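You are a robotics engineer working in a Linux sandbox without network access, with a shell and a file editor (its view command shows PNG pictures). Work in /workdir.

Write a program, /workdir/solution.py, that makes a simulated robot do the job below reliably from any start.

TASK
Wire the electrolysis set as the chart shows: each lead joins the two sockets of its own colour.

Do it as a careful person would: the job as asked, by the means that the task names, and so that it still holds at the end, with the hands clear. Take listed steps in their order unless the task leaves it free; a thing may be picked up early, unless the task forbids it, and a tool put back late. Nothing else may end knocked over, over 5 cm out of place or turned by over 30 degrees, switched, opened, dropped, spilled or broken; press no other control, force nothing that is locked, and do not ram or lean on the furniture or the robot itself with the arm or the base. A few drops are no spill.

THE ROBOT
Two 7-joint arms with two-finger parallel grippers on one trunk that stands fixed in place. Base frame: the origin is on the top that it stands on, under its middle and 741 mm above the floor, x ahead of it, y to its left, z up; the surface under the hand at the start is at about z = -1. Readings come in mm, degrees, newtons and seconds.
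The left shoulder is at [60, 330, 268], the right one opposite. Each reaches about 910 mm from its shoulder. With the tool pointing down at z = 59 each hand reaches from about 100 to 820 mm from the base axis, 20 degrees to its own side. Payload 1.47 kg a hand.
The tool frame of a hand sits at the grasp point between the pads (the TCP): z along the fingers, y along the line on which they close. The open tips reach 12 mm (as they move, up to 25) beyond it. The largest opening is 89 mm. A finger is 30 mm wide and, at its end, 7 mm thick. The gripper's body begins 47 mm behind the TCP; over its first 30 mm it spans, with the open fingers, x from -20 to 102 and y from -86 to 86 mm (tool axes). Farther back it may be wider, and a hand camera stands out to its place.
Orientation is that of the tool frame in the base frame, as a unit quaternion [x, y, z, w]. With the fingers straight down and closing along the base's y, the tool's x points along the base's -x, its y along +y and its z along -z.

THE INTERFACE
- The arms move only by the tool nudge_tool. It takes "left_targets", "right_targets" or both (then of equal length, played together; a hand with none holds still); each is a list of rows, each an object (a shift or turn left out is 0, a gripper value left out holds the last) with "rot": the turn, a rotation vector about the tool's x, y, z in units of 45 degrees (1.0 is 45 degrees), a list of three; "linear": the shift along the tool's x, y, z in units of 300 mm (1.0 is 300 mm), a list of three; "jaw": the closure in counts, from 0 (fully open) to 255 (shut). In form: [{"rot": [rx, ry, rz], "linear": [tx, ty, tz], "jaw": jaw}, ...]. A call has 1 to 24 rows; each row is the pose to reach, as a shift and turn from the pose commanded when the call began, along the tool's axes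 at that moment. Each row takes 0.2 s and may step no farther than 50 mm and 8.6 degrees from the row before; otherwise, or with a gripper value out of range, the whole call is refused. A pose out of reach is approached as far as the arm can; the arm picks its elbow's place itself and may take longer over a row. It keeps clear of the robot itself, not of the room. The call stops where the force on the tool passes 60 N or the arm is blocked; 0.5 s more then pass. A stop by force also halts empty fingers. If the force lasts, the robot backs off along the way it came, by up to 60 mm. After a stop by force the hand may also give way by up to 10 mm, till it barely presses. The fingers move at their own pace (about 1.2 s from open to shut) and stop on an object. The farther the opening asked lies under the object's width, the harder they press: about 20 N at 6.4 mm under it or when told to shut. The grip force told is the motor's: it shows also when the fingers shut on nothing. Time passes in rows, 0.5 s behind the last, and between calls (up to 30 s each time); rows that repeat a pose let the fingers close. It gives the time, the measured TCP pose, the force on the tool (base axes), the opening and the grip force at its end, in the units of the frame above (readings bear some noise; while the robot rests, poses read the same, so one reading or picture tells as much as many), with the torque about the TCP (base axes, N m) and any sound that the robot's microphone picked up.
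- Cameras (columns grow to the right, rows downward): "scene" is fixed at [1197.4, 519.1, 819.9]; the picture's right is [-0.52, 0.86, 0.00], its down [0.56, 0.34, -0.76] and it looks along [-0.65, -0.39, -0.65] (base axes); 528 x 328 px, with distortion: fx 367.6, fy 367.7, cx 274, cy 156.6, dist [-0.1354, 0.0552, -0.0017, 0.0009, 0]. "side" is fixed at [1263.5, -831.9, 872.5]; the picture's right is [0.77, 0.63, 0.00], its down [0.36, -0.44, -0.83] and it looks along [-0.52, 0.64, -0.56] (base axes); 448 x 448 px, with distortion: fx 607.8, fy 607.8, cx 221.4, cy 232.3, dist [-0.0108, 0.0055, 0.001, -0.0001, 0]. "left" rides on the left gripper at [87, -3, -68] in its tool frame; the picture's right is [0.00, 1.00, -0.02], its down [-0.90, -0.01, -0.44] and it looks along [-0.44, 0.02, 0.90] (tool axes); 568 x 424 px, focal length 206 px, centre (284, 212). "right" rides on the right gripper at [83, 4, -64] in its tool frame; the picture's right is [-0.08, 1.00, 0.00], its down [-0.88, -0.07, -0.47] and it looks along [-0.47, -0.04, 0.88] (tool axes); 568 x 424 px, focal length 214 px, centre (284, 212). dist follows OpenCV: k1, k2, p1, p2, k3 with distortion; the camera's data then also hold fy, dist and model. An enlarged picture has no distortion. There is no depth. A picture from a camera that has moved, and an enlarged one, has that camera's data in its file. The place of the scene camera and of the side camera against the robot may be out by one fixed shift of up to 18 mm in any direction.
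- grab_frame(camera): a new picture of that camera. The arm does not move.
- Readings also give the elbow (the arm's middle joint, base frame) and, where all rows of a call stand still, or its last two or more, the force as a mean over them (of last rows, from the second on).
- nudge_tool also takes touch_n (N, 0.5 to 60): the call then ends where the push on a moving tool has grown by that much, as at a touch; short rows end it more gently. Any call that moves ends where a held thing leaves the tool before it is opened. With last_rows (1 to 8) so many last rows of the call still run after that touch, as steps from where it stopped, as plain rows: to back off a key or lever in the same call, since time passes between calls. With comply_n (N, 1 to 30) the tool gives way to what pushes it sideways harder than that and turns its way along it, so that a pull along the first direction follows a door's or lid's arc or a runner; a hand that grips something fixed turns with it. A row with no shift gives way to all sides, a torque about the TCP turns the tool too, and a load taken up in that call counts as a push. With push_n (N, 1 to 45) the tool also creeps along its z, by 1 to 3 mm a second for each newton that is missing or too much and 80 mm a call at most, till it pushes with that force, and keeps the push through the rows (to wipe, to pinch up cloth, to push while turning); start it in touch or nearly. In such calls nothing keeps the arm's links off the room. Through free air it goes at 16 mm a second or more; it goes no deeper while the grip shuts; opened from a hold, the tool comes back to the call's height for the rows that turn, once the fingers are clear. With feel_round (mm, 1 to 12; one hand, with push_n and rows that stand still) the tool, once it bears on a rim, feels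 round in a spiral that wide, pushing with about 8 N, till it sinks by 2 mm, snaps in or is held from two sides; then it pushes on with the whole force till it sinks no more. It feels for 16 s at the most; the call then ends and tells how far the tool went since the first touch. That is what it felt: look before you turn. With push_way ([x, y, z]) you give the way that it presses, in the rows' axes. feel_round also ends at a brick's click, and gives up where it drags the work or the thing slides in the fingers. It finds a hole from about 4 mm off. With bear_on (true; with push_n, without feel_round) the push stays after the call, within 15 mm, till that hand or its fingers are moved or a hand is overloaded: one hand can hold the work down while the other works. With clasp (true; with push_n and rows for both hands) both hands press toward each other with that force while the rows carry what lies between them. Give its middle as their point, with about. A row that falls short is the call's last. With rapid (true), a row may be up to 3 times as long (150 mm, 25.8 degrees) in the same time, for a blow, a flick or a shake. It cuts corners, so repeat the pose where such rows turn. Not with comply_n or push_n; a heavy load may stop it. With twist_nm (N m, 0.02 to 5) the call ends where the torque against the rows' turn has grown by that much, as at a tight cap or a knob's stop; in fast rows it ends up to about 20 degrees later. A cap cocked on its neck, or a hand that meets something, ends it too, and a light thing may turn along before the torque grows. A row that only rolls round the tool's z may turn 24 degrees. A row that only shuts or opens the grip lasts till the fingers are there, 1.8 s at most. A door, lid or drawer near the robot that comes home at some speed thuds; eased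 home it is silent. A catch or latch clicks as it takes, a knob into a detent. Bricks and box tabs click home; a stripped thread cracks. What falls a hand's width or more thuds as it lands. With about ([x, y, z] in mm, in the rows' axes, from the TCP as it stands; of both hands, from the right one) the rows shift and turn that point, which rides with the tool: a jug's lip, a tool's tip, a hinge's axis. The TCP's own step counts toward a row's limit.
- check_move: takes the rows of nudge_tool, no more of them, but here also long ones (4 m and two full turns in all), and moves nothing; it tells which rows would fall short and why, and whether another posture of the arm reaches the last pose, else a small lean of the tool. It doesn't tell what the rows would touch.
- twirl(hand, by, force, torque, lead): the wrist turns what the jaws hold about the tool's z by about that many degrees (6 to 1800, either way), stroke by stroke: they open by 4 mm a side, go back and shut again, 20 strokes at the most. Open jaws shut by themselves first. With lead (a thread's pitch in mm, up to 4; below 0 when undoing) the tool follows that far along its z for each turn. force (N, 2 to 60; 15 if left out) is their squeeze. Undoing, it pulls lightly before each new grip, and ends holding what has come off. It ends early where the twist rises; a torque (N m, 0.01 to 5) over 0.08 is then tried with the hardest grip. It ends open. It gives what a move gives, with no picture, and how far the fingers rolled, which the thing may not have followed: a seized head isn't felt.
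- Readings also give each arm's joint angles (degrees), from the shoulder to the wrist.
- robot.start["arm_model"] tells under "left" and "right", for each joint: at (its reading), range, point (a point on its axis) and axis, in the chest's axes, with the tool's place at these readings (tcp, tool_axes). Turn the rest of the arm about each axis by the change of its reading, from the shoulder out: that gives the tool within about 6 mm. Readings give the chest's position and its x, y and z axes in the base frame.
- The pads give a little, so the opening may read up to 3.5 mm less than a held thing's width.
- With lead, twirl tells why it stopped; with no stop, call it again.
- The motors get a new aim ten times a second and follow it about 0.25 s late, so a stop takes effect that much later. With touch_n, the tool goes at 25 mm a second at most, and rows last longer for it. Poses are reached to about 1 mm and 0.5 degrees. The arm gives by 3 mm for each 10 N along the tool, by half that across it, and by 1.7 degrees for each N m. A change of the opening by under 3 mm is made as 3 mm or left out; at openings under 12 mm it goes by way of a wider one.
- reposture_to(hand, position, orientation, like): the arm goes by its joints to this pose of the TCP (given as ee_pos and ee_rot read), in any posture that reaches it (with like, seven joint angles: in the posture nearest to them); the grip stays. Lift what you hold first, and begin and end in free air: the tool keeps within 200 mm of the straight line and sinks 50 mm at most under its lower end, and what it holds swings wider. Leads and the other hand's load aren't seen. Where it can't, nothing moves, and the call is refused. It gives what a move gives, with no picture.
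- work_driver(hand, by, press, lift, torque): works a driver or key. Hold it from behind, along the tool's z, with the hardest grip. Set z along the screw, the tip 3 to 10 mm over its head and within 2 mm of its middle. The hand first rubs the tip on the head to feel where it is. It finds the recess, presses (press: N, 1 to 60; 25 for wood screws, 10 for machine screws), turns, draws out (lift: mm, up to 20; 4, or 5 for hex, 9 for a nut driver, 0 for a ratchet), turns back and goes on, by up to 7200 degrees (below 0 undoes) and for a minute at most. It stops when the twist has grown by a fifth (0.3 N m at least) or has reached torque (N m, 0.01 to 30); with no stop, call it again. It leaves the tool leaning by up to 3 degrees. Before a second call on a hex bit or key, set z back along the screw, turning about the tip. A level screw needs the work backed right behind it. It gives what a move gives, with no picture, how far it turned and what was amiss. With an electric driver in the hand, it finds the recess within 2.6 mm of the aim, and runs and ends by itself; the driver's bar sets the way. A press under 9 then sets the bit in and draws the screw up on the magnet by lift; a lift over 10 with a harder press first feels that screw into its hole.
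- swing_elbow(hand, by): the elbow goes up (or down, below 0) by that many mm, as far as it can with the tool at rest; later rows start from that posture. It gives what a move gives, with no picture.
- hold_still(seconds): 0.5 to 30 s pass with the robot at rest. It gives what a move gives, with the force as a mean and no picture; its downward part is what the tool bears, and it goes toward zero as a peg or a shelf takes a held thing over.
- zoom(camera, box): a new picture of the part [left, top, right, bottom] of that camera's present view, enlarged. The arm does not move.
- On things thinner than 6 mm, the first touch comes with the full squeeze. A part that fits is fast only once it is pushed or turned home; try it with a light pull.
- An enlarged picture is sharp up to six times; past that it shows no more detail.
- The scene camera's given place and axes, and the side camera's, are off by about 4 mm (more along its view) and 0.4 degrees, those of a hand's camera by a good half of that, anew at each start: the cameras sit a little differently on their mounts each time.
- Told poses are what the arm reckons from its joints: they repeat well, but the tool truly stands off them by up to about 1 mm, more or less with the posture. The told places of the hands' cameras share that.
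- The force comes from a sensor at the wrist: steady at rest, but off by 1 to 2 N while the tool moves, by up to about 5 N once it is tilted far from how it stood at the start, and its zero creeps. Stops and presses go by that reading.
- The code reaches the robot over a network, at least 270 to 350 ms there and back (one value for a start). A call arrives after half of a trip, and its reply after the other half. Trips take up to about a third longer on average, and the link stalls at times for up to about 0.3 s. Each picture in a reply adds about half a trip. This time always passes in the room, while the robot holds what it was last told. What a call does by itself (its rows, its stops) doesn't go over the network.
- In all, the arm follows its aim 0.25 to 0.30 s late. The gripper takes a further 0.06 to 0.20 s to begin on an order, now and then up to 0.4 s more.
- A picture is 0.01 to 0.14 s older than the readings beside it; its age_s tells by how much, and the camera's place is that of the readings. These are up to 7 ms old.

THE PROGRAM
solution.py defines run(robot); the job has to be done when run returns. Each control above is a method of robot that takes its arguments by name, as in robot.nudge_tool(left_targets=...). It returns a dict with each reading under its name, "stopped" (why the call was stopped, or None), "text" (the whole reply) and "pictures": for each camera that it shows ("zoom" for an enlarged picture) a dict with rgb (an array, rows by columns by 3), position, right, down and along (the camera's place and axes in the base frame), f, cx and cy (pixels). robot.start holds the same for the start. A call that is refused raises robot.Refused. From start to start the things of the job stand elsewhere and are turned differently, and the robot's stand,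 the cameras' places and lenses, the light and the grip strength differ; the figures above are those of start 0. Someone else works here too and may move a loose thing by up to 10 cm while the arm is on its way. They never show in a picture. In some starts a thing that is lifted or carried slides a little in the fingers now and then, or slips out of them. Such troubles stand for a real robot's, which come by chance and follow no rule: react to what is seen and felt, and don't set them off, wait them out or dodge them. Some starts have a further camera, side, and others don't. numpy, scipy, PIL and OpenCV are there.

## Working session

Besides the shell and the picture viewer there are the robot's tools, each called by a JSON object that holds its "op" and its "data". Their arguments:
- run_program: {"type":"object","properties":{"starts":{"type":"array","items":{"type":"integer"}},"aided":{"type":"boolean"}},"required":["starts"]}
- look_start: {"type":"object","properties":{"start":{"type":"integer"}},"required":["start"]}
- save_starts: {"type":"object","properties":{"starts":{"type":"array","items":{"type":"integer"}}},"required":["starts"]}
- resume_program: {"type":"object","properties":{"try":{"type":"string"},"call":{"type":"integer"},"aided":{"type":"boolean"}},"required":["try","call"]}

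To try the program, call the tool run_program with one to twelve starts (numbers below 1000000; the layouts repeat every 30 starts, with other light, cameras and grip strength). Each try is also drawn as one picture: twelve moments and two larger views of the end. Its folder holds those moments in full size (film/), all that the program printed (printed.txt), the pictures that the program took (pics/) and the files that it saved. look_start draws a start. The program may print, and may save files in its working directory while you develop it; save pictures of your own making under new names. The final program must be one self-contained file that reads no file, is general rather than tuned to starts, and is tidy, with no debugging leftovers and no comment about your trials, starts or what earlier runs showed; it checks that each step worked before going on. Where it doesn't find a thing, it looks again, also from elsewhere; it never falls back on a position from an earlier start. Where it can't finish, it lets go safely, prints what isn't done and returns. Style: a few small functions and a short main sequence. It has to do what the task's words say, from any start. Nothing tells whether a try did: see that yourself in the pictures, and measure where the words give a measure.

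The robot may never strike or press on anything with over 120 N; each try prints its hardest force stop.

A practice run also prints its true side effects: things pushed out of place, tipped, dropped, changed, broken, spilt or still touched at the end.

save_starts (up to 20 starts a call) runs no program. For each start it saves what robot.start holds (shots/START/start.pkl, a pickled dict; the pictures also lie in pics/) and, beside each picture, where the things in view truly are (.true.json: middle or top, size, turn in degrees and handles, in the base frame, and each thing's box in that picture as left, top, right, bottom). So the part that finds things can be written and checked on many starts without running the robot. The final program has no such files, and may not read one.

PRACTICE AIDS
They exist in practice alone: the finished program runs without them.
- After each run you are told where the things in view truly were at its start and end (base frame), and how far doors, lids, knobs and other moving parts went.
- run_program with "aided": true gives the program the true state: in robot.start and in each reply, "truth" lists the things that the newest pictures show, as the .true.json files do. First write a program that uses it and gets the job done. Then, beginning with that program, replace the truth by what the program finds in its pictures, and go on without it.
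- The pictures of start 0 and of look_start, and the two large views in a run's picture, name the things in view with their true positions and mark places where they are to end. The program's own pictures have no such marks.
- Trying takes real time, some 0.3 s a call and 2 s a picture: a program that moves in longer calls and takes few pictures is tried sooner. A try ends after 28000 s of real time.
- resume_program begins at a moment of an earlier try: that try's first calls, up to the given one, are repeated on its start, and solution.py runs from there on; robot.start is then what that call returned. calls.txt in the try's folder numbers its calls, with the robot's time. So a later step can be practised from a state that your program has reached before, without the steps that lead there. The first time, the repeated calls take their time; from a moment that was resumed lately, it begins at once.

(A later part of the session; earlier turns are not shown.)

{"op": "run_program", "data": {"starts": [121,131,128,138,120,106,109,110,111,112,113,119]}}

```text
start 121: the program ran to its end; ended at 1416 s after 702 calls; force stops 0; side effects: none; picture: runs/038_start121/film.png
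truly, at the start (base frame, mm): red lead middle [627.0, 286.0, 4.0]; red plug middle [698.0, 193.0, 5.0], turned 24.0 degrees; red plug middle [604.0, 177.0, 5.0], turned 7.0 degrees; yellow lead middle [711.0, -253.0, 0.0]; yellow plug middle [673.0, -366.0, 5.0], turned -29.0 degrees; yellow plug middle [654.0, -343.0, 5.0], turned -18.0 degrees; blue lead middle [564.0, -286.0, 2.0]; blue plug middle [610.0, -382.0, 5.0], turned -162.0 degrees; blue plug middle [561.0, -393.0, 5.0], turned -10.0 degrees; black lead middle [603.0, 345.0, 1.0]; black plug middle [610.0, 241.0, 5.0], turned -18.0 degrees; black plug middle [571.0, 246.0, 5.0], turned -55.0 degrees; hand electrode middle [441.0, 177.0, 45.0], turned 90.0 degrees; needle dock middle [442.0, 286.0, 68.0], turned 90.0 degrees; wiring chart middle [222.0, 148.0, 124.0], turned 83.0 degrees; battery block middle [441.0, -156.0, 40.0], turned 90.0 degrees
truly, at the end (base frame, mm): red lead middle [576.0, 156.0, 23.0]; red plug middle [492.0, 37.0, 41.0], turned 95.0 degrees; red plug middle [501.0, 279.0, 41.0], turned -97.0 degrees; yellow lead middle [574.0, -134.0, 26.0]; yellow plug middle [491.0, -264.0, 41.0], turned -91.0 degrees; yellow plug middle [485.0, -9.0, 41.0], turned -91.0 degrees; blue lead middle [582.0, 113.0, 30.0]; blue plug middle [492.0, 84.0, 41.0], turned 89.0 degrees; blue plug middle [498.0, 179.0, 41.0], turned 40.0 degrees; black lead middle [594.0, -109.0, 17.0]; black plug middle [498.0, -161.0, 41.0], turned 116.0 degrees; black plug middle [496.0, -56.0, 41.0], turned -109.0 degrees; foot switch middle [439.0, -264.0, 40.0], turned 90.0 degrees; hand electrode middle [438.0, 179.0, 45.0], turned 91.0 degrees; needle dock middle [442.0, 285.0, 68.0], turned 85.0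 degrees; battery block middle [437.0, -159.0, 40.0], turned 87.0 degrees
Setback: a lead caught on something or slipped out of the fingers
Setback: the blue plug sat badly in the fingers
Setback: the blue cable could not be gripped
Setback: the blue plug sat badly in the fingers
Setback: the blue plug was not in its place
Setback: the blue plug sat badly in the fingers
Setback: the blue plug sat badly in the fingers
Setback: the blue cable could not be gripped
Setback: a lead caught on something or slipped out of the fingers
Setback: the blue cable could not be gripped
Setback: a lead caught on something or slipped out of the fingers
Setback: the blue cable could not be gripped
All four leads are plugged in.

start 131: the program ran to its end; ended at 975 s after 472 calls; force stops 0; side effects: none; picture: runs/038_start131/film.png
truly, at the start (base frame, mm): red lead middle [648.0, 307.0, -5.0]; red plug middle [670.0, 226.0, -3.0], turned -11.0 degrees; red plug middle [616.0, 184.0, -3.0], turned -12.0 degrees; yellow lead middle [739.0, -241.0, -8.0]; yellow plug middle [723.0, -361.0, -3.0], turned 150.0 degrees; yellow plug middle [670.0, -330.0, -3.0], turned 162.0 degrees; blue lead middle [628.0, -240.0, -3.0]; blue plug middle [584.0, -300.0, -3.0], turned 133.0 degrees; blue plug middle [648.0, -355.0, -3.0], turned -163.0 degrees; black lead middle [582.0, 351.0, -7.0]; black plug middle [600.0, 245.0, -3.0], turned -11.0 degrees; black plug middle [541.0, 254.0, -3.0], turned -44.0 degrees; hand electrode middle [444.0, 210.0, 37.0], turned 93.0 degrees; needle dock middle [439.0, 312.0, 60.0], turned 93.0 degrees; electrolysis unit middle [453.0, 51.0, 42.0], turned 93.0 degrees; battery block middle [461.0, -107.0, 31.0], turned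 93.0 degrees
truly, at the end (base frame, mm): red lead middle [579.0, 206.0, 12.0]; red plug middle [498.0, 85.0, 33.0], turned -96.0 degrees; red plug middle [496.0, 317.0, 33.0], turned -89.0 degrees; yellow lead middle [595.0, -73.0, 34.0]; yellow plug middle [517.0, -206.0, 33.0], turned 94.0 degrees; yellow plug middle [495.0, 37.0, 33.0], turned -85.0 degrees; blue lead middle [596.0, 166.0, 20.0]; blue plug middle [493.0, 131.0, 33.0], turned -84.0 degrees; blue plug middle [498.0, 214.0, 33.0], turned -87.0 degrees; black lead middle [594.0, -32.0, 27.0]; black plug middle [519.0, -105.0, 32.0], turned -90.0 degrees; black plug middle [509.0, -8.0, 33.0], turned -112.0 degrees; hand electrode middle [438.0, 211.0, 37.0], turned 93.0 degrees; foot switch middle [465.0, -209.0, 32.0], turned 93.0 degrees; needle dock middle [437.0, 314.0, 60.0], turned 93.0 degrees; electrolysis unit middle [441.0, 55.0, 42.0], turned 96.0 degrees
Setback: the black plug was not in its place
Setback: the yellow plug sat badly in the fingers
All four leads are plugged in.

start 128: the program ran to its end; ended at 1016 s after 476 calls; force stops 0; side effects: none; picture: runs/038_start128/film.png
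truly, at the start (base frame, mm): red lead middle [715.0, 179.0, -6.0]; red plug middle [673.0, 83.0, -2.0], turned 152.0 degrees; red plug middle [640.0, 106.0, -2.0], turned -36.0 degrees; yellow lead middle [651.0, -306.0, -5.0]; yellow plug middle [673.0, -433.0, -2.0], turned -97.0 degrees; yellow plug middle [594.0, -399.0, -2.0], turned -25.0 degrees; blue lead middle [486.0, -334.0, -5.0]; blue plug middle [549.0, -420.0, -2.0], turned -155.0 degrees; blue plug middle [512.0, -438.0, -2.0], turned -146.0 degrees; black lead middle [665.0, 256.0, -5.0]; black plug middle [624.0, 167.0, -2.0], turned 158.0 degrees; black plug middle [596.0, 176.0, -2.0], turned -141.0 degrees; battery block middle [419.0, -167.0, 34.0], turned 83.0 degrees; foot switch middle [405.0, -269.0, 35.0], turned 83.0 degrees; electrolysis unit middle [439.0, -11.0, 44.0], turned 83.0 degrees; hand electrode middle [459.0, 145.0, 38.0], turned 83.0 degrees
truly, at the end (base frame, mm): red lead middle [586.0, 110.0, 12.0]; red plug middle [489.0, 3.0, 33.0], turned -123.0 degrees; red plug middle [524.0, 237.0, 33.0], turned -101.0 degrees; yellow lead middle [548.0, -169.0, 18.0]; yellow plug middle [441.0, -275.0, 33.0], turned 81.0 degrees; yellow plug middle [474.0, -41.0, 33.0], turned 93.0 degrees; blue lead middle [602.0, 96.0, 15.0]; blue plug middle [495.0, 48.0, 33.0], turned 82.0 degrees; blue plug middle [509.0, 136.0, 33.0], turned 85.0 degrees; black lead middle [569.0, -144.0, 10.0]; black plug middle [466.0, -175.0, 32.0], turned 109.0 degrees; black plug middle [478.0, -87.0, 33.0], turned -109.0 degrees; needle dock middle [467.0, 246.0, 59.0], turned 81.0 degrees; hand electrode middle [452.0, 145.0, 37.0], turned 81.0 degrees; foot switch middle [391.0, -267.0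, 32.0], turned 81.0 degrees; battery block middle [407.0, -166.0, 32.0], turned 81.0 degrees
Setback: the blue plug sat badly in the fingers
All four leads are plugged in.

start 138: the program ran to its end; ended at 983 s after 477 calls; force stops 0; side effects: none; picture: runs/038_start138/film.png
truly, at the start (base frame, mm): red lead middle [537.0, 172.0, -2.0]; red plug middle [580.0, 73.0, 2.0], turned -169.0 degrees; red plug middle [539.0, 66.0, 2.0], turned 8.0 degrees; yellow lead middle [760.0, -347.0, -15.0]; yellow plug middle [704.0, -443.0, 3.0], turned 138.0 degrees; yellow plug middle [679.0, -421.0, 2.0], turned 141.0 degrees; blue lead middle [616.0, -335.0, -1.0]; blue plug middle [606.0, -460.0, 2.0], turned 165.0 degrees; blue plug middle [520.0, -389.0, 2.0], turned -43.0 degrees; black lead middle [643.0, 240.0, -2.0]; black plug middle [609.0, 170.0, 2.0], turned 125.0 degrees; black plug middle [578.0, 141.0, 2.0], turned 176.0 degrees; hand electrode middle [375.0, 130.0, 43.0], turned 99.0 degrees; electrolysis unit middle [402.0, -30.0, 48.0], turned 99.0 degrees; needle dock middle [358.0, 233.0, 66.0], turned 99.0 degrees; wiring chart middle [191.0, -31.0, 124.0], turned 102.0 degrees
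truly, at the end (base frame, mm): red lead middle [509.0, 136.0, 16.0]; red plug middle [451.0, -1.0, 38.0], turned 101.0 degrees; red plug middle [414.0, 242.0, 38.0], turned -84.0 degrees; yellow lead middle [561.0, -150.0, 23.0]; yellow plug middle [492.0, -285.0, 38.0], turned 102.0 degrees; yellow plug middle [449.0, -50.0, 38.0], turned 97.0 degrees; blue lead middle [537.0, 111.0, 17.0]; blue plug middle [445.0, 47.0, 38.0], turned 100.0 degrees; blue plug middle [431.0, 138.0, 38.0], turned -84.0 degrees; black lead middle [573.0, -122.0, 14.0]; black plug middle [486.0, -182.0, 38.0], turned 115.0 degrees; black plug middle [465.0, -96.0, 38.0], turned -87.0 degrees; foot switch middle [440.0, -294.0, 37.0], turned 100.0 degrees; battery block middle [423.0, -191.0, 37.0], turned 99.0 degrees; needle dock middle [354.0, 233.0, 66.0], turned 99.0 degrees; hand electrode middle [371.0, 129.0, 43.0], turned 99.0 degrees
Setback: the black plug sat badly in the fingers
Setback: the blue plug sat badly in the fingers
All four leads are plugged in.

start 120: the program ran to its end; ended at 993 s after 473 calls; force stops 0; side effects: none; picture: runs/038_start120/film.png
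truly, at the start (base frame, mm): red lead middle [619.0, 371.0, 4.0]; red plug middle [682.0, 286.0, 6.0], turned -153.0 degrees; red plug middle [645.0, 269.0, 6.0], turned 22.0 degrees; yellow lead middle [618.0, -232.0, 2.0]; yellow plug middle [657.0, -344.0, 6.0], turned -40.0 degrees; yellow plug middle [571.0, -344.0, 6.0], turned -155.0 degrees; blue lead middle [487.0, -238.0, 3.0]; blue plug middle [538.0, -322.0, 6.0], turned -170.0 degrees; blue plug middle [445.0, -359.0, 6.0], turned -16.0 degrees; black lead middle [579.0, 361.0, 2.0]; black plug middle [594.0, 258.0, 6.0], turned -52.0 degrees; black plug middle [554.0, 260.0, 6.0], turned -54.0 degrees; battery block middle [390.0, -88.0, 40.0], turned 84.0 degrees; hand electrode middle [423.0, 239.0, 46.0], turned 84.0 degrees; needle dock middle [434.0, 346.0, 68.0], turned 84.0 degrees; foot switch middle [380.0, -194.0, 40.0], turned 84.0 degrees
truly, at the end (base frame, mm): red lead middle [553.0, 217.0, 20.0]; red plug middle [454.0, 107.0, 41.0], turned 92.0 degrees; red plug middle [492.0, 341.0, 41.0], turned -98.0 degrees; yellow lead middle [519.0, -73.0, 28.0]; yellow plug middle [425.0, -198.0, 41.0], turned 90.0 degrees; yellow plug middle [443.0, 61.0, 41.0], turned 87.0 degrees; blue lead middle [557.0, 174.0, 24.0]; blue plug middle [463.0, 154.0, 41.0], turned -83.0 degrees; blue plug middle [478.0, 235.0, 41.0], turned 84.0 degrees; black lead middle [547.0, -46.0, 18.0]; black plug middle [448.0, -94.0, 41.0], turned 99.0 degrees; black plug middle [451.0, 14.0, 41.0], turned -131.0 degrees; hand electrode middle [420.0, 240.0, 46.0], turned 84.0 degrees; needle dock middle [434.0, 347.0, 69.0], turned 84.0 degrees; foot switch middle [374.0, -193.0, 40.0], turned 84.0 degrees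; electrolysis unit middle [394.0, 87.0, 51.0], turned 87.0 degrees
truly, parts that move: teal mailer right front ear turns from 90 (shut) to 0 (open) degrees: -0 at the start, -0 to -0 on the way, -0 at the end; teal mailer front wall turns from 90 (shut) to 0 (open) degrees: 0 at the start, 0 to 0 on the way, 0 at the end
Setback: the blue plug sat badly in the fingers
Not plugged home at both ends: blue

start 106: the program ran to its end; ended at 896 s after 412 calls; force stops 0; side effects: none; picture: runs/038_start106/film.png
truly, at the start (base frame, mm): red lead middle [588.0, 257.0, -3.0]; red plug middle [602.0, 154.0, -1.0], turned -177.0 degrees; red plug middle [562.0, 153.0, -1.0], turned -18.0 degrees; yellow lead middle [620.0, -294.0, -5.0]; yellow plug middle [661.0, -413.0, -1.0], turned -99.0 degrees; yellow plug middle [613.0, -396.0, -1.0], turned -162.0 degrees; blue lead middle [599.0, -331.0, 0.0]; blue plug middle [563.0, -434.0, -1.0], turned -175.0 degrees; blue plug middle [527.0, -397.0, -1.0], turned 137.0 degrees; black lead middle [569.0, 347.0, -5.0]; black plug middle [594.0, 241.0, -1.0], turned -8.0 degrees; black plug middle [514.0, 251.0, -1.0], turned -170.0 degrees; hand electrode middle [427.0, 155.0, 39.0], turned 86.0 degrees; needle dock middle [434.0, 256.0, 62.0], turned 86.0 degrees; electrolysis unit middle [416.0, -1.0, 44.0], turned 86.0 degrees; battery block middle [404.0, -157.0, 33.0], turned 86.0 degrees
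truly, at the end (base frame, mm): red lead middle [560.0, 131.0, 13.0]; red plug middle [470.0, 19.0, 35.0], turned 90.0 degrees; red plug middle [487.0, 253.0, 35.0], turned -101.0 degrees; yellow lead middle [542.0, -148.0, 17.0]; yellow plug middle [444.0, -262.0, 35.0], turned 88.0 degrees; yellow plug middle [458.0, -27.0, 35.0], turned 89.0 degrees; blue lead middle [570.0, 119.0, 28.0]; blue plug middle [472.0, 65.0, 35.0], turned 58.0 degrees; blue plug middle [482.0, 152.0, 35.0], turned -94.0 degrees; black lead middle [550.0, -128.0, 13.0]; black plug middle [465.0, -74.0, 34.0], turned -103.0 degrees; black plug middle [461.0, -162.0, 34.0], turned -117.0 degrees; needle dock middle [428.0, 257.0, 62.0], turned 86.0 degrees; hand electrode middle [423.0, 156.0, 39.0], turned 86.0 degrees; foot switch middle [393.0, -258.0, 34.0], turned 86.0 degrees; battery block middle [400.0, -157.0, 33.0], turned 86.0 degrees
All four leads are plugged in.

start 109: the program ran to its end; ended at 971 s after 472 calls; force stops 0; side effects: none; picture: runs/038_start109/film.png
truly, at the start (base frame, mm): red lead middle [635.0, 181.0, -5.0]; red plug middle [622.0, 67.0, -2.0], turned 173.0 degrees; red plug middle [558.0, 107.0, -2.0], turned -45.0 degrees; yellow lead middle [656.0, -318.0, -6.0]; yellow plug middle [656.0, -435.0, -2.0], turned -161.0 degrees; yellow plug middle [598.0, -415.0, -2.0], turned -55.0 degrees; blue lead middle [561.0, -336.0, -5.0]; blue plug middle [537.0, -439.0, -2.0], turned 157.0 degrees; blue plug middle [500.0, -422.0, -2.0], turned -25.0 degrees; black lead middle [641.0, 211.0, -4.0]; black plug middle [543.0, 149.0, -2.0], turned -42.0 degrees; black plug middle [552.0, 194.0, -2.0], turned -62.0 degrees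; battery block middle [390.0, -188.0, 31.0], turned 92.0 degrees; hand electrode middle [377.0, 136.0, 37.0], turned 92.0 degrees; foot switch middle [395.0, -293.0, 32.0], turned 92.0 degrees; needle dock middle [372.0, 241.0, 60.0], turned 92.0 degrees
truly, at the end (base frame, mm): red lead middle [505.0, 125.0, 12.0]; red plug middle [431.0, -2.0, 33.0], turned 97.0 degrees; red plug middle [426.0, 244.0, 33.0], turned -89.0 degrees; yellow lead middle [523.0, -162.0, 19.0]; yellow plug middle [441.0, -291.0, 33.0], turned 96.0 degrees; yellow plug middle [426.0, -49.0, 33.0], turned 93.0 degrees; blue lead middle [529.0, 95.0, 12.0]; blue plug middle [428.0, 43.0, 33.0], turned 94.0 degrees; blue plug middle [430.0, 140.0, 33.0], turned -90.0 degrees; black lead middle [540.0, -138.0, 11.0]; black plug middle [446.0, -186.0, 33.0], turned -89.0 degrees; black plug middle [436.0, -94.0, 33.0], turned -94.0 degrees; foot switch middle [391.0, -294.0, 32.0], turned 93.0 degrees; needle dock middle [367.0, 241.0, 60.0], turned 93.0 degrees; battery block middle [386.0, -189.0, 31.0], turned 92.0 degrees; hand electrode middle [372.0, 137.0, 37.0], turned 93.0 degrees
truly, parts that move: teal mailer left front ear turns from 90 (shut) to 0 (open) degrees: -0 at the start, -0 to -0 on the way, -0 at the end
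Setback: the blue plug sat badly in the fingers
All four leads are plugged in.

start 110: the program ran to its end; ended at 930 s after 442 calls; force stops 0; side effects: none; picture: runs/038_start110/film.png
truly, at the start (base frame, mm): red lead middle [612.0, 150.0, -5.0]; red plug middle [672.0, 64.0, -3.0], turned -152.0 degrees; red plug middle [636.0, 46.0, -3.0], turned 22.0 degrees; yellow lead middle [564.0, -409.0, -6.0]; yellow plug middle [540.0, -514.0, -3.0], turned -35.0 degrees; yellow plug middle [488.0, -505.0, -3.0], turned -33.0 degrees; blue lead middle [634.0, -359.0, -6.0]; blue plug middle [621.0, -474.0, -3.0], turned 156.0 degrees; blue plug middle [558.0, -431.0, -3.0], turned -27.0 degrees; black lead middle [565.0, 145.0, -6.0]; black plug middle [539.0, 81.0, -3.0], turned -25.0 degrees; black plug middle [554.0, 23.0, -3.0], turned -13.0 degrees; battery block middle [442.0, -248.0, 31.0], turned 93.0 degrees; foot switch middle [448.0, -351.0, 32.0], turned 93.0 degrees; wiring chart middle [216.0, -41.0, 117.0], turned 91.0 degrees; hand electrode middle [424.0, 70.0, 37.0], turned 93.0 degrees
truly, at the end (base frame, mm): red lead middle [558.0, 59.0, 12.0]; red plug middle [475.0, 178.0, 32.0], turned 91.0 degrees; red plug middle [483.0, -65.0, 32.0], turned 55.0 degrees; yellow lead middle [578.0, -222.0, 15.0]; yellow plug middle [499.0, -349.0, 33.0], turned 90.0 degrees; yellow plug middle [477.0, -112.0, 32.0], turned -89.0 degrees; blue lead middle [580.0, 41.0, 22.0]; blue plug middle [481.0, -20.0, 32.0], turned -87.0 degrees; blue plug middle [481.0, 76.0, 32.0], turned -87.0 degrees; black lead middle [592.0, -203.0, 9.0]; black plug middle [500.0, -247.0, 32.0], turned 104.0 degrees; black plug middle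 [490.0, -158.0, 32.0], turned -111.0 degrees; battery block middle [439.0, -249.0, 31.0], turned 92.0 degrees; foot switch middle [448.0, -352.0, 32.0], turned 93.0 degrees; needle dock middle [416.0, 175.0, 59.0], turned 94.0 degrees; hand electrode middle [423.0, 72.0, 37.0], turned 94.0 degrees
Setback: the black plug sat badly in the fingers
All four leads are plugged in.

start 111: the program ran to its end; ended at 982 s after 472 calls; force stops 0; side effects: none; picture: runs/038_start111/film.png
truly, at the start (base frame, mm): red lead middle [639.0, 119.0, 2.0]; red plug middle [702.0, 60.0, 5.0], turned -121.0 degrees; red plug middle [673.0, -1.0, 5.0], turned 22.0 degrees; yellow lead middle [669.0, -344.0, 1.0]; yellow plug middle [693.0, -453.0, 5.0], turned -8.0 degrees; yellow plug middle [645.0, -462.0, 5.0], turned -9.0 degrees; blue lead middle [578.0, -386.0, 2.0]; blue plug middle [591.0, -499.0, 5.0], turned -177.0 degrees; blue plug middle [569.0, -481.0, 5.0], turned 5.0 degrees; black lead middle [580.0, 237.0, 1.0]; black plug middle [595.0, 124.0, 5.0], turned -162.0 degrees; black plug middle [570.0, 146.0, 5.0], turned 13.0 degrees; battery block middle [419.0, -224.0, 40.0], turned 84.0 degrees; foot switch middle [408.0, -328.0, 40.0], turned 84.0 degrees; electrolysis unit middle [435.0, -63.0, 51.0], turned 84.0 degrees; wiring chart middle [231.0, -41.0, 126.0], turned 84.0 degrees
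truly, at the end (base frame, mm): red lead middle [578.0, 69.0, 19.0]; red plug middle [483.0, -38.0, 41.0], turned 90.0 degrees; red plug middle [512.0, 195.0, 41.0], turned -101.0 degrees; yellow lead middle [550.0, -215.0, 27.0]; yellow plug middle [451.0, -332.0, 41.0], turned 94.0 degrees; yellow plug middle [471.0, -86.0, 41.0], turned -104.0 degrees; blue lead middle [595.0, 50.0, 32.0]; blue plug middle [487.0, 9.0, 41.0], turned 78.0 degrees; blue plug middle [505.0, 94.0, 41.0], turned -97.0 degrees; black lead middle [574.0, -194.0, 18.0]; black plug middle [475.0, -231.0, 41.0], turned 97.0 degrees; black plug middle [477.0, -134.0, 41.0], turned -102.0 degrees; needle dock middle [452.0, 203.0, 69.0], turned 83.0 degrees; battery block middle [413.0, -224.0, 40.0], turned 83.0 degrees; foot switch middle [399.0, -327.0, 40.0], turned 84.0 degrees; hand electrode middle [445.0, 100.0, 46.0], turned 84.0 degrees
truly, parts that move: teal mailer left front ear turns from 90 (shut) to 0 (open) degrees: -0 at the start, -0 to -0 on the way, -0 at the end; teal mailer front wall turns from 90 (shut) to 0 (open) degrees: 0 at the start, 0 to 0 on the way, 0 at the end
Setback: the black plug sat badly in the fingers
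All four leads are plugged in.

start 112: the program ran to its end; ended at 842 s after 401 calls; force stops 0; side effects: none; picture: runs/038_start112/film.png
truly, at the start (base frame, mm): red lead middle [591.0, 375.0, -4.0]; red plug middle [657.0, 282.0, -1.0], turned -162.0 degrees; red plug middle [551.0, 261.0, -1.0], turned -2.0 degrees; yellow lead middle [687.0, -229.0, -5.0]; yellow plug middle [694.0, -365.0, -1.0], turned -46.0 degrees; yellow plug middle [630.0, -310.0, -1.0], turned -18.0 degrees; blue lead middle [562.0, -207.0, -4.0]; blue plug middle [557.0, -311.0, -1.0], turned 169.0 degrees; blue plug middle [539.0, -308.0, -1.0], turned -7.0 degrees; black lead middle [647.0, 247.0, -4.0]; black plug middle [643.0, 134.0, -1.0], turned -26.0 degrees; black plug middle [548.0, 185.0, -1.0], turned -57.0 degrees; needle dock middle [392.0, 302.0, 63.0], turned 93.0 degrees; hand electrode middle [397.0, 193.0, 40.0], turned 93.0 degrees; battery block middle [412.0, -142.0, 34.0], turned 93.0 degrees; electrolysis unit middle [404.0, 25.0, 45.0], turned 93.0 degrees
truly, at the end (base frame, mm): red lead middle [532.0, 183.0, 13.0]; red plug middle [460.0, 54.0, 35.0], turned 97.0 degrees; red plug middle [451.0, 304.0, 35.0], turned -93.0 degrees; yellow lead middle [548.0, -116.0, 22.0]; yellow plug middle [468.0, -249.0, 36.0], turned 87.0 degrees; yellow plug middle [455.0, 5.0, 35.0], turned -88.0 degrees; blue lead middle [556.0, 146.0, 15.0]; blue plug middle [458.0, 101.0, 35.0], turned -88.0 degrees; blue plug middle [454.0, 196.0, 35.0], turned 135.0 degrees; black lead middle [569.0, -84.0, 12.0]; black plug middle [473.0, -140.0, 35.0], turned 97.0 degrees; black plug middle [467.0, -42.0, 35.0], turned -92.0 degrees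; foot switch middle [416.0, -251.0, 34.0], turned 92.0 degrees; hand electrode middle [393.0, 194.0, 40.0], turned 93.0 degrees; needle dock middle [389.0, 302.0, 63.0], turned 92.0 degrees; battery block middle [410.0, -143.0, 34.0], turned 92.0 degrees
truly, parts that move: teal mailer left front ear turns from 90 (shut) to 0 (open) degrees: -0 at the start, -0 to -0 on the way, -0 at the end
All four leads are plugged in.

start 113: the program ran to its end; ended at 976 s after 466 calls; force stops 0; side effects: none; picture: runs/038_start113/film.png
truly, at the start (base frame, mm): red lead middle [565.0, 265.0, 2.0]; red plug middle [537.0, 160.0, 3.0], turned 154.0 degrees; red plug middle [502.0, 180.0, 3.0], turned -30.0 degrees; yellow lead middle [590.0, -227.0, 0.0]; yellow plug middle [642.0, -339.0, 3.0], turned -37.0 degrees; yellow plug middle [583.0, -337.0, 3.0], turned -159.0 degrees; blue lead middle [531.0, -211.0, 0.0]; blue plug middle [537.0, -316.0, 3.0], turned -179.0 degrees; blue plug middle [504.0, -314.0, 3.0], turned -10.0 degrees; black lead middle [646.0, 302.0, -1.0]; black plug middle [625.0, 187.0, 3.0], turned 177.0 degrees; black plug middle [593.0, 227.0, 3.0], turned 168.0 degrees; hand electrode middle [378.0, 226.0, 44.0], turned 87.0 degrees; needle dock middle [383.0, 330.0, 68.0], turned 87.0 degrees; foot switch middle [358.0, -195.0, 39.0], turned 87.0 degrees; electrolysis unit middle [370.0, 67.0, 49.0], turned 87.0 degrees
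truly, at the end (base frame, mm): red lead middle [515.0, 207.0, 18.0]; red plug middle [428.0, 89.0, 40.0], turned 91.0 degrees; red plug middle [440.0, 327.0, 40.0], turned -97.0 degrees; yellow lead middle [504.0, -80.0, 22.0]; yellow plug middle [407.0, -197.0, 40.0], turned 94.0 degrees; yellow plug middle [418.0, 41.0, 40.0], turned 89.0 degrees; blue lead middle [534.0, 174.0, 19.0]; blue plug middle [432.0, 137.0, 40.0], turned 89.0 degrees; blue plug middle [435.0, 225.0, 40.0], turned -95.0 degrees; black lead middle [523.0, -60.0, 14.0]; black plug middle [424.0, -97.0, 39.0], turned 98.0 degrees; black plug middle [427.0, -7.0, 40.0], turned -96.0 degrees; hand electrode middle [374.0, 227.0, 44.0], turned 88.0 degrees; needle dock middle [379.0, 330.0, 68.0], turned 88.0 degrees; foot switch middle [354.0, -195.0, 39.0], turned 87.0 degrees; electrolysis unit middle [366.0, 67.0, 49.0], turned 88.0 degrees
truly, parts that move: teal mailer front wall turns from 90 (shut) to 0 (open) degrees: 0 at the start, 0 to 0 on the way, 0 at the end; teal mailer left front ear turns from 90 (shut) to 0 (open) degrees: -0 at the start, -0 to -0 on the way, -0 at the end
Setback: the black plug sat badly in the fingers
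Setback: the blue plug sat badly in the fingers
All four leads are plugged in.

start 119: the program ran to its end; ended at 991 s after 463 calls; force stops 0; side effects: none; picture: runs/038_start119/film.png
truly, at the start (base frame, mm): red lead middle [762.0, 266.0, -24.0]; red plug middle [681.0, 189.0, 2.0], turned 132.0 degrees; red plug middle [672.0, 245.0, 2.0], turned 129.0 degrees; yellow lead middle [658.0, -245.0, -3.0]; yellow plug middle [640.0, -348.0, 1.0], turned 145.0 degrees; yellow plug middle [565.0, -337.0, 1.0], turned 150.0 degrees; blue lead middle [515.0, -186.0, -2.0]; blue plug middle [561.0, -275.0, 1.0], turned -169.0 degrees; blue plug middle [520.0, -300.0, 1.0], turned 14.0 degrees; black lead middle [566.0, 391.0, -3.0]; black plug middle [585.0, 288.0, 1.0], turned -118.0 degrees; black plug middle [545.0, 288.0, 1.0], turned -57.0 degrees; electrolysis unit middle [390.0, 100.0, 46.0], turned 86.0 degrees; hand electrode middle [402.0, 255.0, 41.0], turned 86.0 degrees; battery block middle [379.0, -55.0, 36.0], turned 86.0 degrees; foot switch middle [371.0, -155.0, 36.0], turned 86.0 degrees
truly, at the end (base frame, mm): red lead middle [539.0, 233.0, 14.0]; red plug middle [447.0, 121.0, 37.0], turned 92.0 degrees; red plug middle [467.0, 351.0, 37.0], turned -97.0 degrees; yellow lead middle [521.0, -47.0, 21.0]; yellow plug middle [421.0, -160.0, 37.0], turned 89.0 degrees; yellow plug middle [436.0, 74.0, 37.0], turned 95.0 degrees; blue lead middle [541.0, 194.0, 17.0]; blue plug middle [449.0, 168.0, 37.0], turned 84.0 degrees; blue plug middle [457.0, 251.0, 37.0], turned 77.0 degrees; black lead middle [540.0, -22.0, 14.0]; black plug middle [441.0, -60.0, 36.0], turned 99.0 degrees; black plug middle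 [443.0, 27.0, 37.0], turned -115.0 degrees; hand electrode middle [397.0, 256.0, 41.0], turned 86.0 degrees; needle dock middle [406.0, 356.0, 64.0], turned 86.0 degrees; electrolysis unit middle [385.0, 101.0, 46.0], turned 86.0 degrees; foot switch middle [369.0, -156.0, 36.0], turned 85.0 degrees
Setback: the red plug sat badly in the fingers
Setback: the blue plug sat badly in the fingers
All four leads are plugged in.
```

```bash
cd /workdir; python3 sm.py '038_*' | cut -c1-215; python3 sm.py -a 038_start120 038_start121 | grep " blu " | head -8 | cut -c1-200; python3 t26.py blue '038*'; cp v/g.jpg v/a.jpg; python3 t26.py yellow '038*'; python3 -c "
import cv2,numpy as np
cv2.imwrite('v/g.jpg',np.vstack([cv2.imread('v/a.jpg'),cv2.imread('v/g.jpg')]))"
```

```text
== 038_start106 9 steps
== 038_start109 11 steps
158 DRAW bla r (528,-131) gap0 w4
503 blu l5 (560,56) gap0 w13 held(-22,17,7) [T: the blue plug sat badly in the fingers]
762 yel r3 (601,-408) gap0 w13 held(-22,20,0) P(35mm,22N) e(0.7,0.3) [boot 6.3] P(25mm,21N,S) e(3.1,-0.2)
== 038_start110 10 steps
164 bla r1 (661,-338) [land 0 4] gap0 w13 held(-24,24,1) [T: the black plug sat badly in the fingers]
302 red r4 (645,41) [land 0 13 land -36 1 shift 6 shift -4] gap0 w13 held(-20,19,0) P(14mm,13N,S) e(-0.0,-0.2)
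== 038_start111 10 steps
164 bla r1 (599,-379) [land 0 4] gap0 w14 held(-22,24,0) [T: the black plug sat badly in the fingers]
298 red l7 (674,-8) gap0 w14 held(-21,19,0) P(6mm,14N) e(-0.8,0.2) [>> left [535. 193. 60. -7. -0. 0.] touch] P(13mm,20N,S) e(-0.5,0.7)
495 blu r5 (590,-499) relay [land 0 13 land 48 1 shift -4] gap0 w14
563 blu l5 (634,-10) gap0 w14 held(-18,17,6) P(10mm,46N) e(-7.3,0.6) [boot 8.5] P(11mm,30N,S) e(-3.5,-2.3)
690 blu l6 (682,194) gap0 w14 held(-20,20,1) P(6mm,12N) e(-1.3,0.2) [>> left [521. 91. 62. -6. -1. -0.] touch] P(12mm,20N,S) e(-2.8,0.5)
== 038_start112 9 steps
402 blu r5 (556,-311) relay [land 0 14 land 36 0 shift -4] gap0 w14
== 038_start113 11 steps
57 bla l2 (594,226) [land 0 4] gap0 w14 held(-22,24,0) [T: the black plug sat badly in the fingers]
532 blu l5 (561,135) gap0 w14 held(-21,17,7) [T: the blue plug sat badly in the fingers]
== 038_start119 11 steps
234 red l7 (675,245) gap0 w14 held(-23,16,8) [T: the red plug sat badly in the fingers]
541 blu l5 (562,130) gap0 w14 held(-21,16,10) [T: the blue plug sat badly in the fingers]
713 blu l6 (598,254) [land 0 4] gap0 w14 held(-22,22,1) P(17mm,17N,S) e(-0.3,-0.3)
== 038_start120 10 steps
499 blu l5 (572,114) gap0 w13 held(-22,17,6) P(12mm,46N) e(-7.3,-0.7) [boot 7.0] P(9mm,21N) e(-1.6,-4.6) [pull 13.4 plugged 0.0 1.0 1.0 0.0 1.0 1.0 0.1 1.0]
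637 blu l6 (601,242) [land 0 4] gap0 w13 held(-21,23,0) [T: the blue plug sat badly in the fingers plugged 0.0 1.0 1.0 0.0 1.0 1.0 0.1 1.0]
698 blu l6 (632,209) gap0 w13 held(-22,20,1) P(14mm,22N,S) e(-0.0,0.7) [plugged 0.0 1.0 1.0 0.0 1.0 1.0 1.0 1.0]
== 038_start121 24 steps
58 bla l1 (609,241) relay [land 0 4] gap0 w14
639 blu l6 (609,185) gap0 w13 [>> left [611. 178. 78. -84. 0. 0.] touch] [>> left [638. 177. 67. -30. 0. -0.] left the tool] [T: a lead caught on something or slipped out of the fingers]
681 DRAW blu l (629,82) gap0 w3
712 blu l6 (625,144) [land 0 4] gap0 w13 held(-19,24,0) [T: the blue plug sat badly in the fingers]
771 DRAW blu l (630,108) gap0 w0 [T: the blue cable could not be gripped]
791 blu l6 (624,155) [land 0 4] gap0 w13 held(-20,24,0) [T: the blue plug sat badly in the fingers]
846 DRAW blu l (630,109) gap0 w3
876 blu l6 (636,191) [T: the blue plug was not in its place]
892 blu l6 (622,168) [land 0 4] gap0 w14 held(-20,24,1) [T: the blue plug sat badly in the fingers]
1050 yel r0 (624,-209) gap0 w13 held(-22,20,0) P(31mm,18N,S) e(-0.6,0.3) [plugged 1.0 1.0 1.0 1.0 1.0 1.0 0.1 1.0]
1140 blu l6 (620,165) [land 0 4] gap0 w14 held(-19,24,0) [T: the blue plug sat badly in the fingers]
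1196 DRAW blu l (631,120) gap0 w0 [T: the blue cable could not be gripped]
1216 blu l6 (618,169) [land 0 4] gap0 w14 [>> left [615. 165. 109. -55. 3. 0.] touch] [>> left [627. 169. 81. -47. 1. 0.] left the tool] [T: a lead caught on something or slipped out of the fingers]
1254 DRAW blu l (628,124) gap0 w0 [T: the blue cable could not be gripped]
1274 blu l6 (616,168) [land 0 4] gap0 w14 [>> left [614. 163. 110. -56. 2. 0.] touch] [>> left [625. 186. 77. -33. 1. 0.] touch] [>> left [616. 164. 77. -59. 1. 0.] touch] [T: a lead caught on something or slipped o
1317 DRAW blu l (624,105) gap0 w0 [T: the blue cable could not be gripped]
== 038_start128 12 steps
48 blu f9 (552,-418) gap0 w13 [2 8 12 14 17 18 20 4 0]
136 bla l2 (595,175) relay [land 0 4] gap0 w13
585 blu l5 (618,25) gap0 w13 held(-20,17,8) [T: the blue plug sat badly in the fingers]
== 038_start131 12 steps
162 bla r1 (566,-28) [T: the black plug was not in its place]
178 DRAW bla r (598,-41) gap0 w3
829 yel l3 (645,-30) [land 0 4] gap0 w14 held(-22,24,-3) [T: the yellow plug sat badly in the fingers]
== 038_start138 11 steps
60 bla l2 (578,139) [land 0 4] gap0 w14 held(-20,24,1) [T: the black plug sat badly in the fingers]
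134 bla r2 (586,-69) [land 0 8 land 24 0 shift -6 shift -1] gap0 w14 held(-18,19,-4 s2.8) P(14mm,16N,S) e(1.6,0.7)
546 blu l5 (569,71) gap0 w14 held(-24,15,10) [T: the blue plug sat badly in the fingers]
437 blu r5 (540,-321) relay gap0 w13
499 blu l5 (572,114) gap0 w13 held(-22,17,6) P(12mm,46N) e(-7.3,-0.7) [boot 7.0] P(9mm,21N) e(-1.6,-4.6) [pull 13.4 plugged 0.0 1.0 1.0 0.0 1.0 1.0 0.1 1.0]
637 blu l6 (601,242) [land 0 4] gap0 w13 held(-21,23,0) [T: the blue plug sat badly in the fingers plugged 0.0 1.0 1.0 0.0 1.0 1.0 0.1 1.0]
698 blu l6 (632,209) gap0 w13 held(-22,20,1) P(14mm,22N,S) e(-0.0,0.7) [plugged 0.0 1.0 1.0 0.0 1.0 1.0 1.0 1.0]
478 blu r5 (611,-381) relay gap0 w13
537 blu l5 (604,70) gap0 w13 held(-20,18,6) P(15mm,33N,S) e(-2.0,-0.6)
639 blu l6 (609,185) gap0 w13 [>> left [611. 178. 78. -84. 0. 0.] touch] [>> left [638. 177. 67. -30. 0. -0.] left the tool] [T: a lead caught on something or slipped out of the fingers]
681 DRAW blu l (629,82) gap0 w3
```

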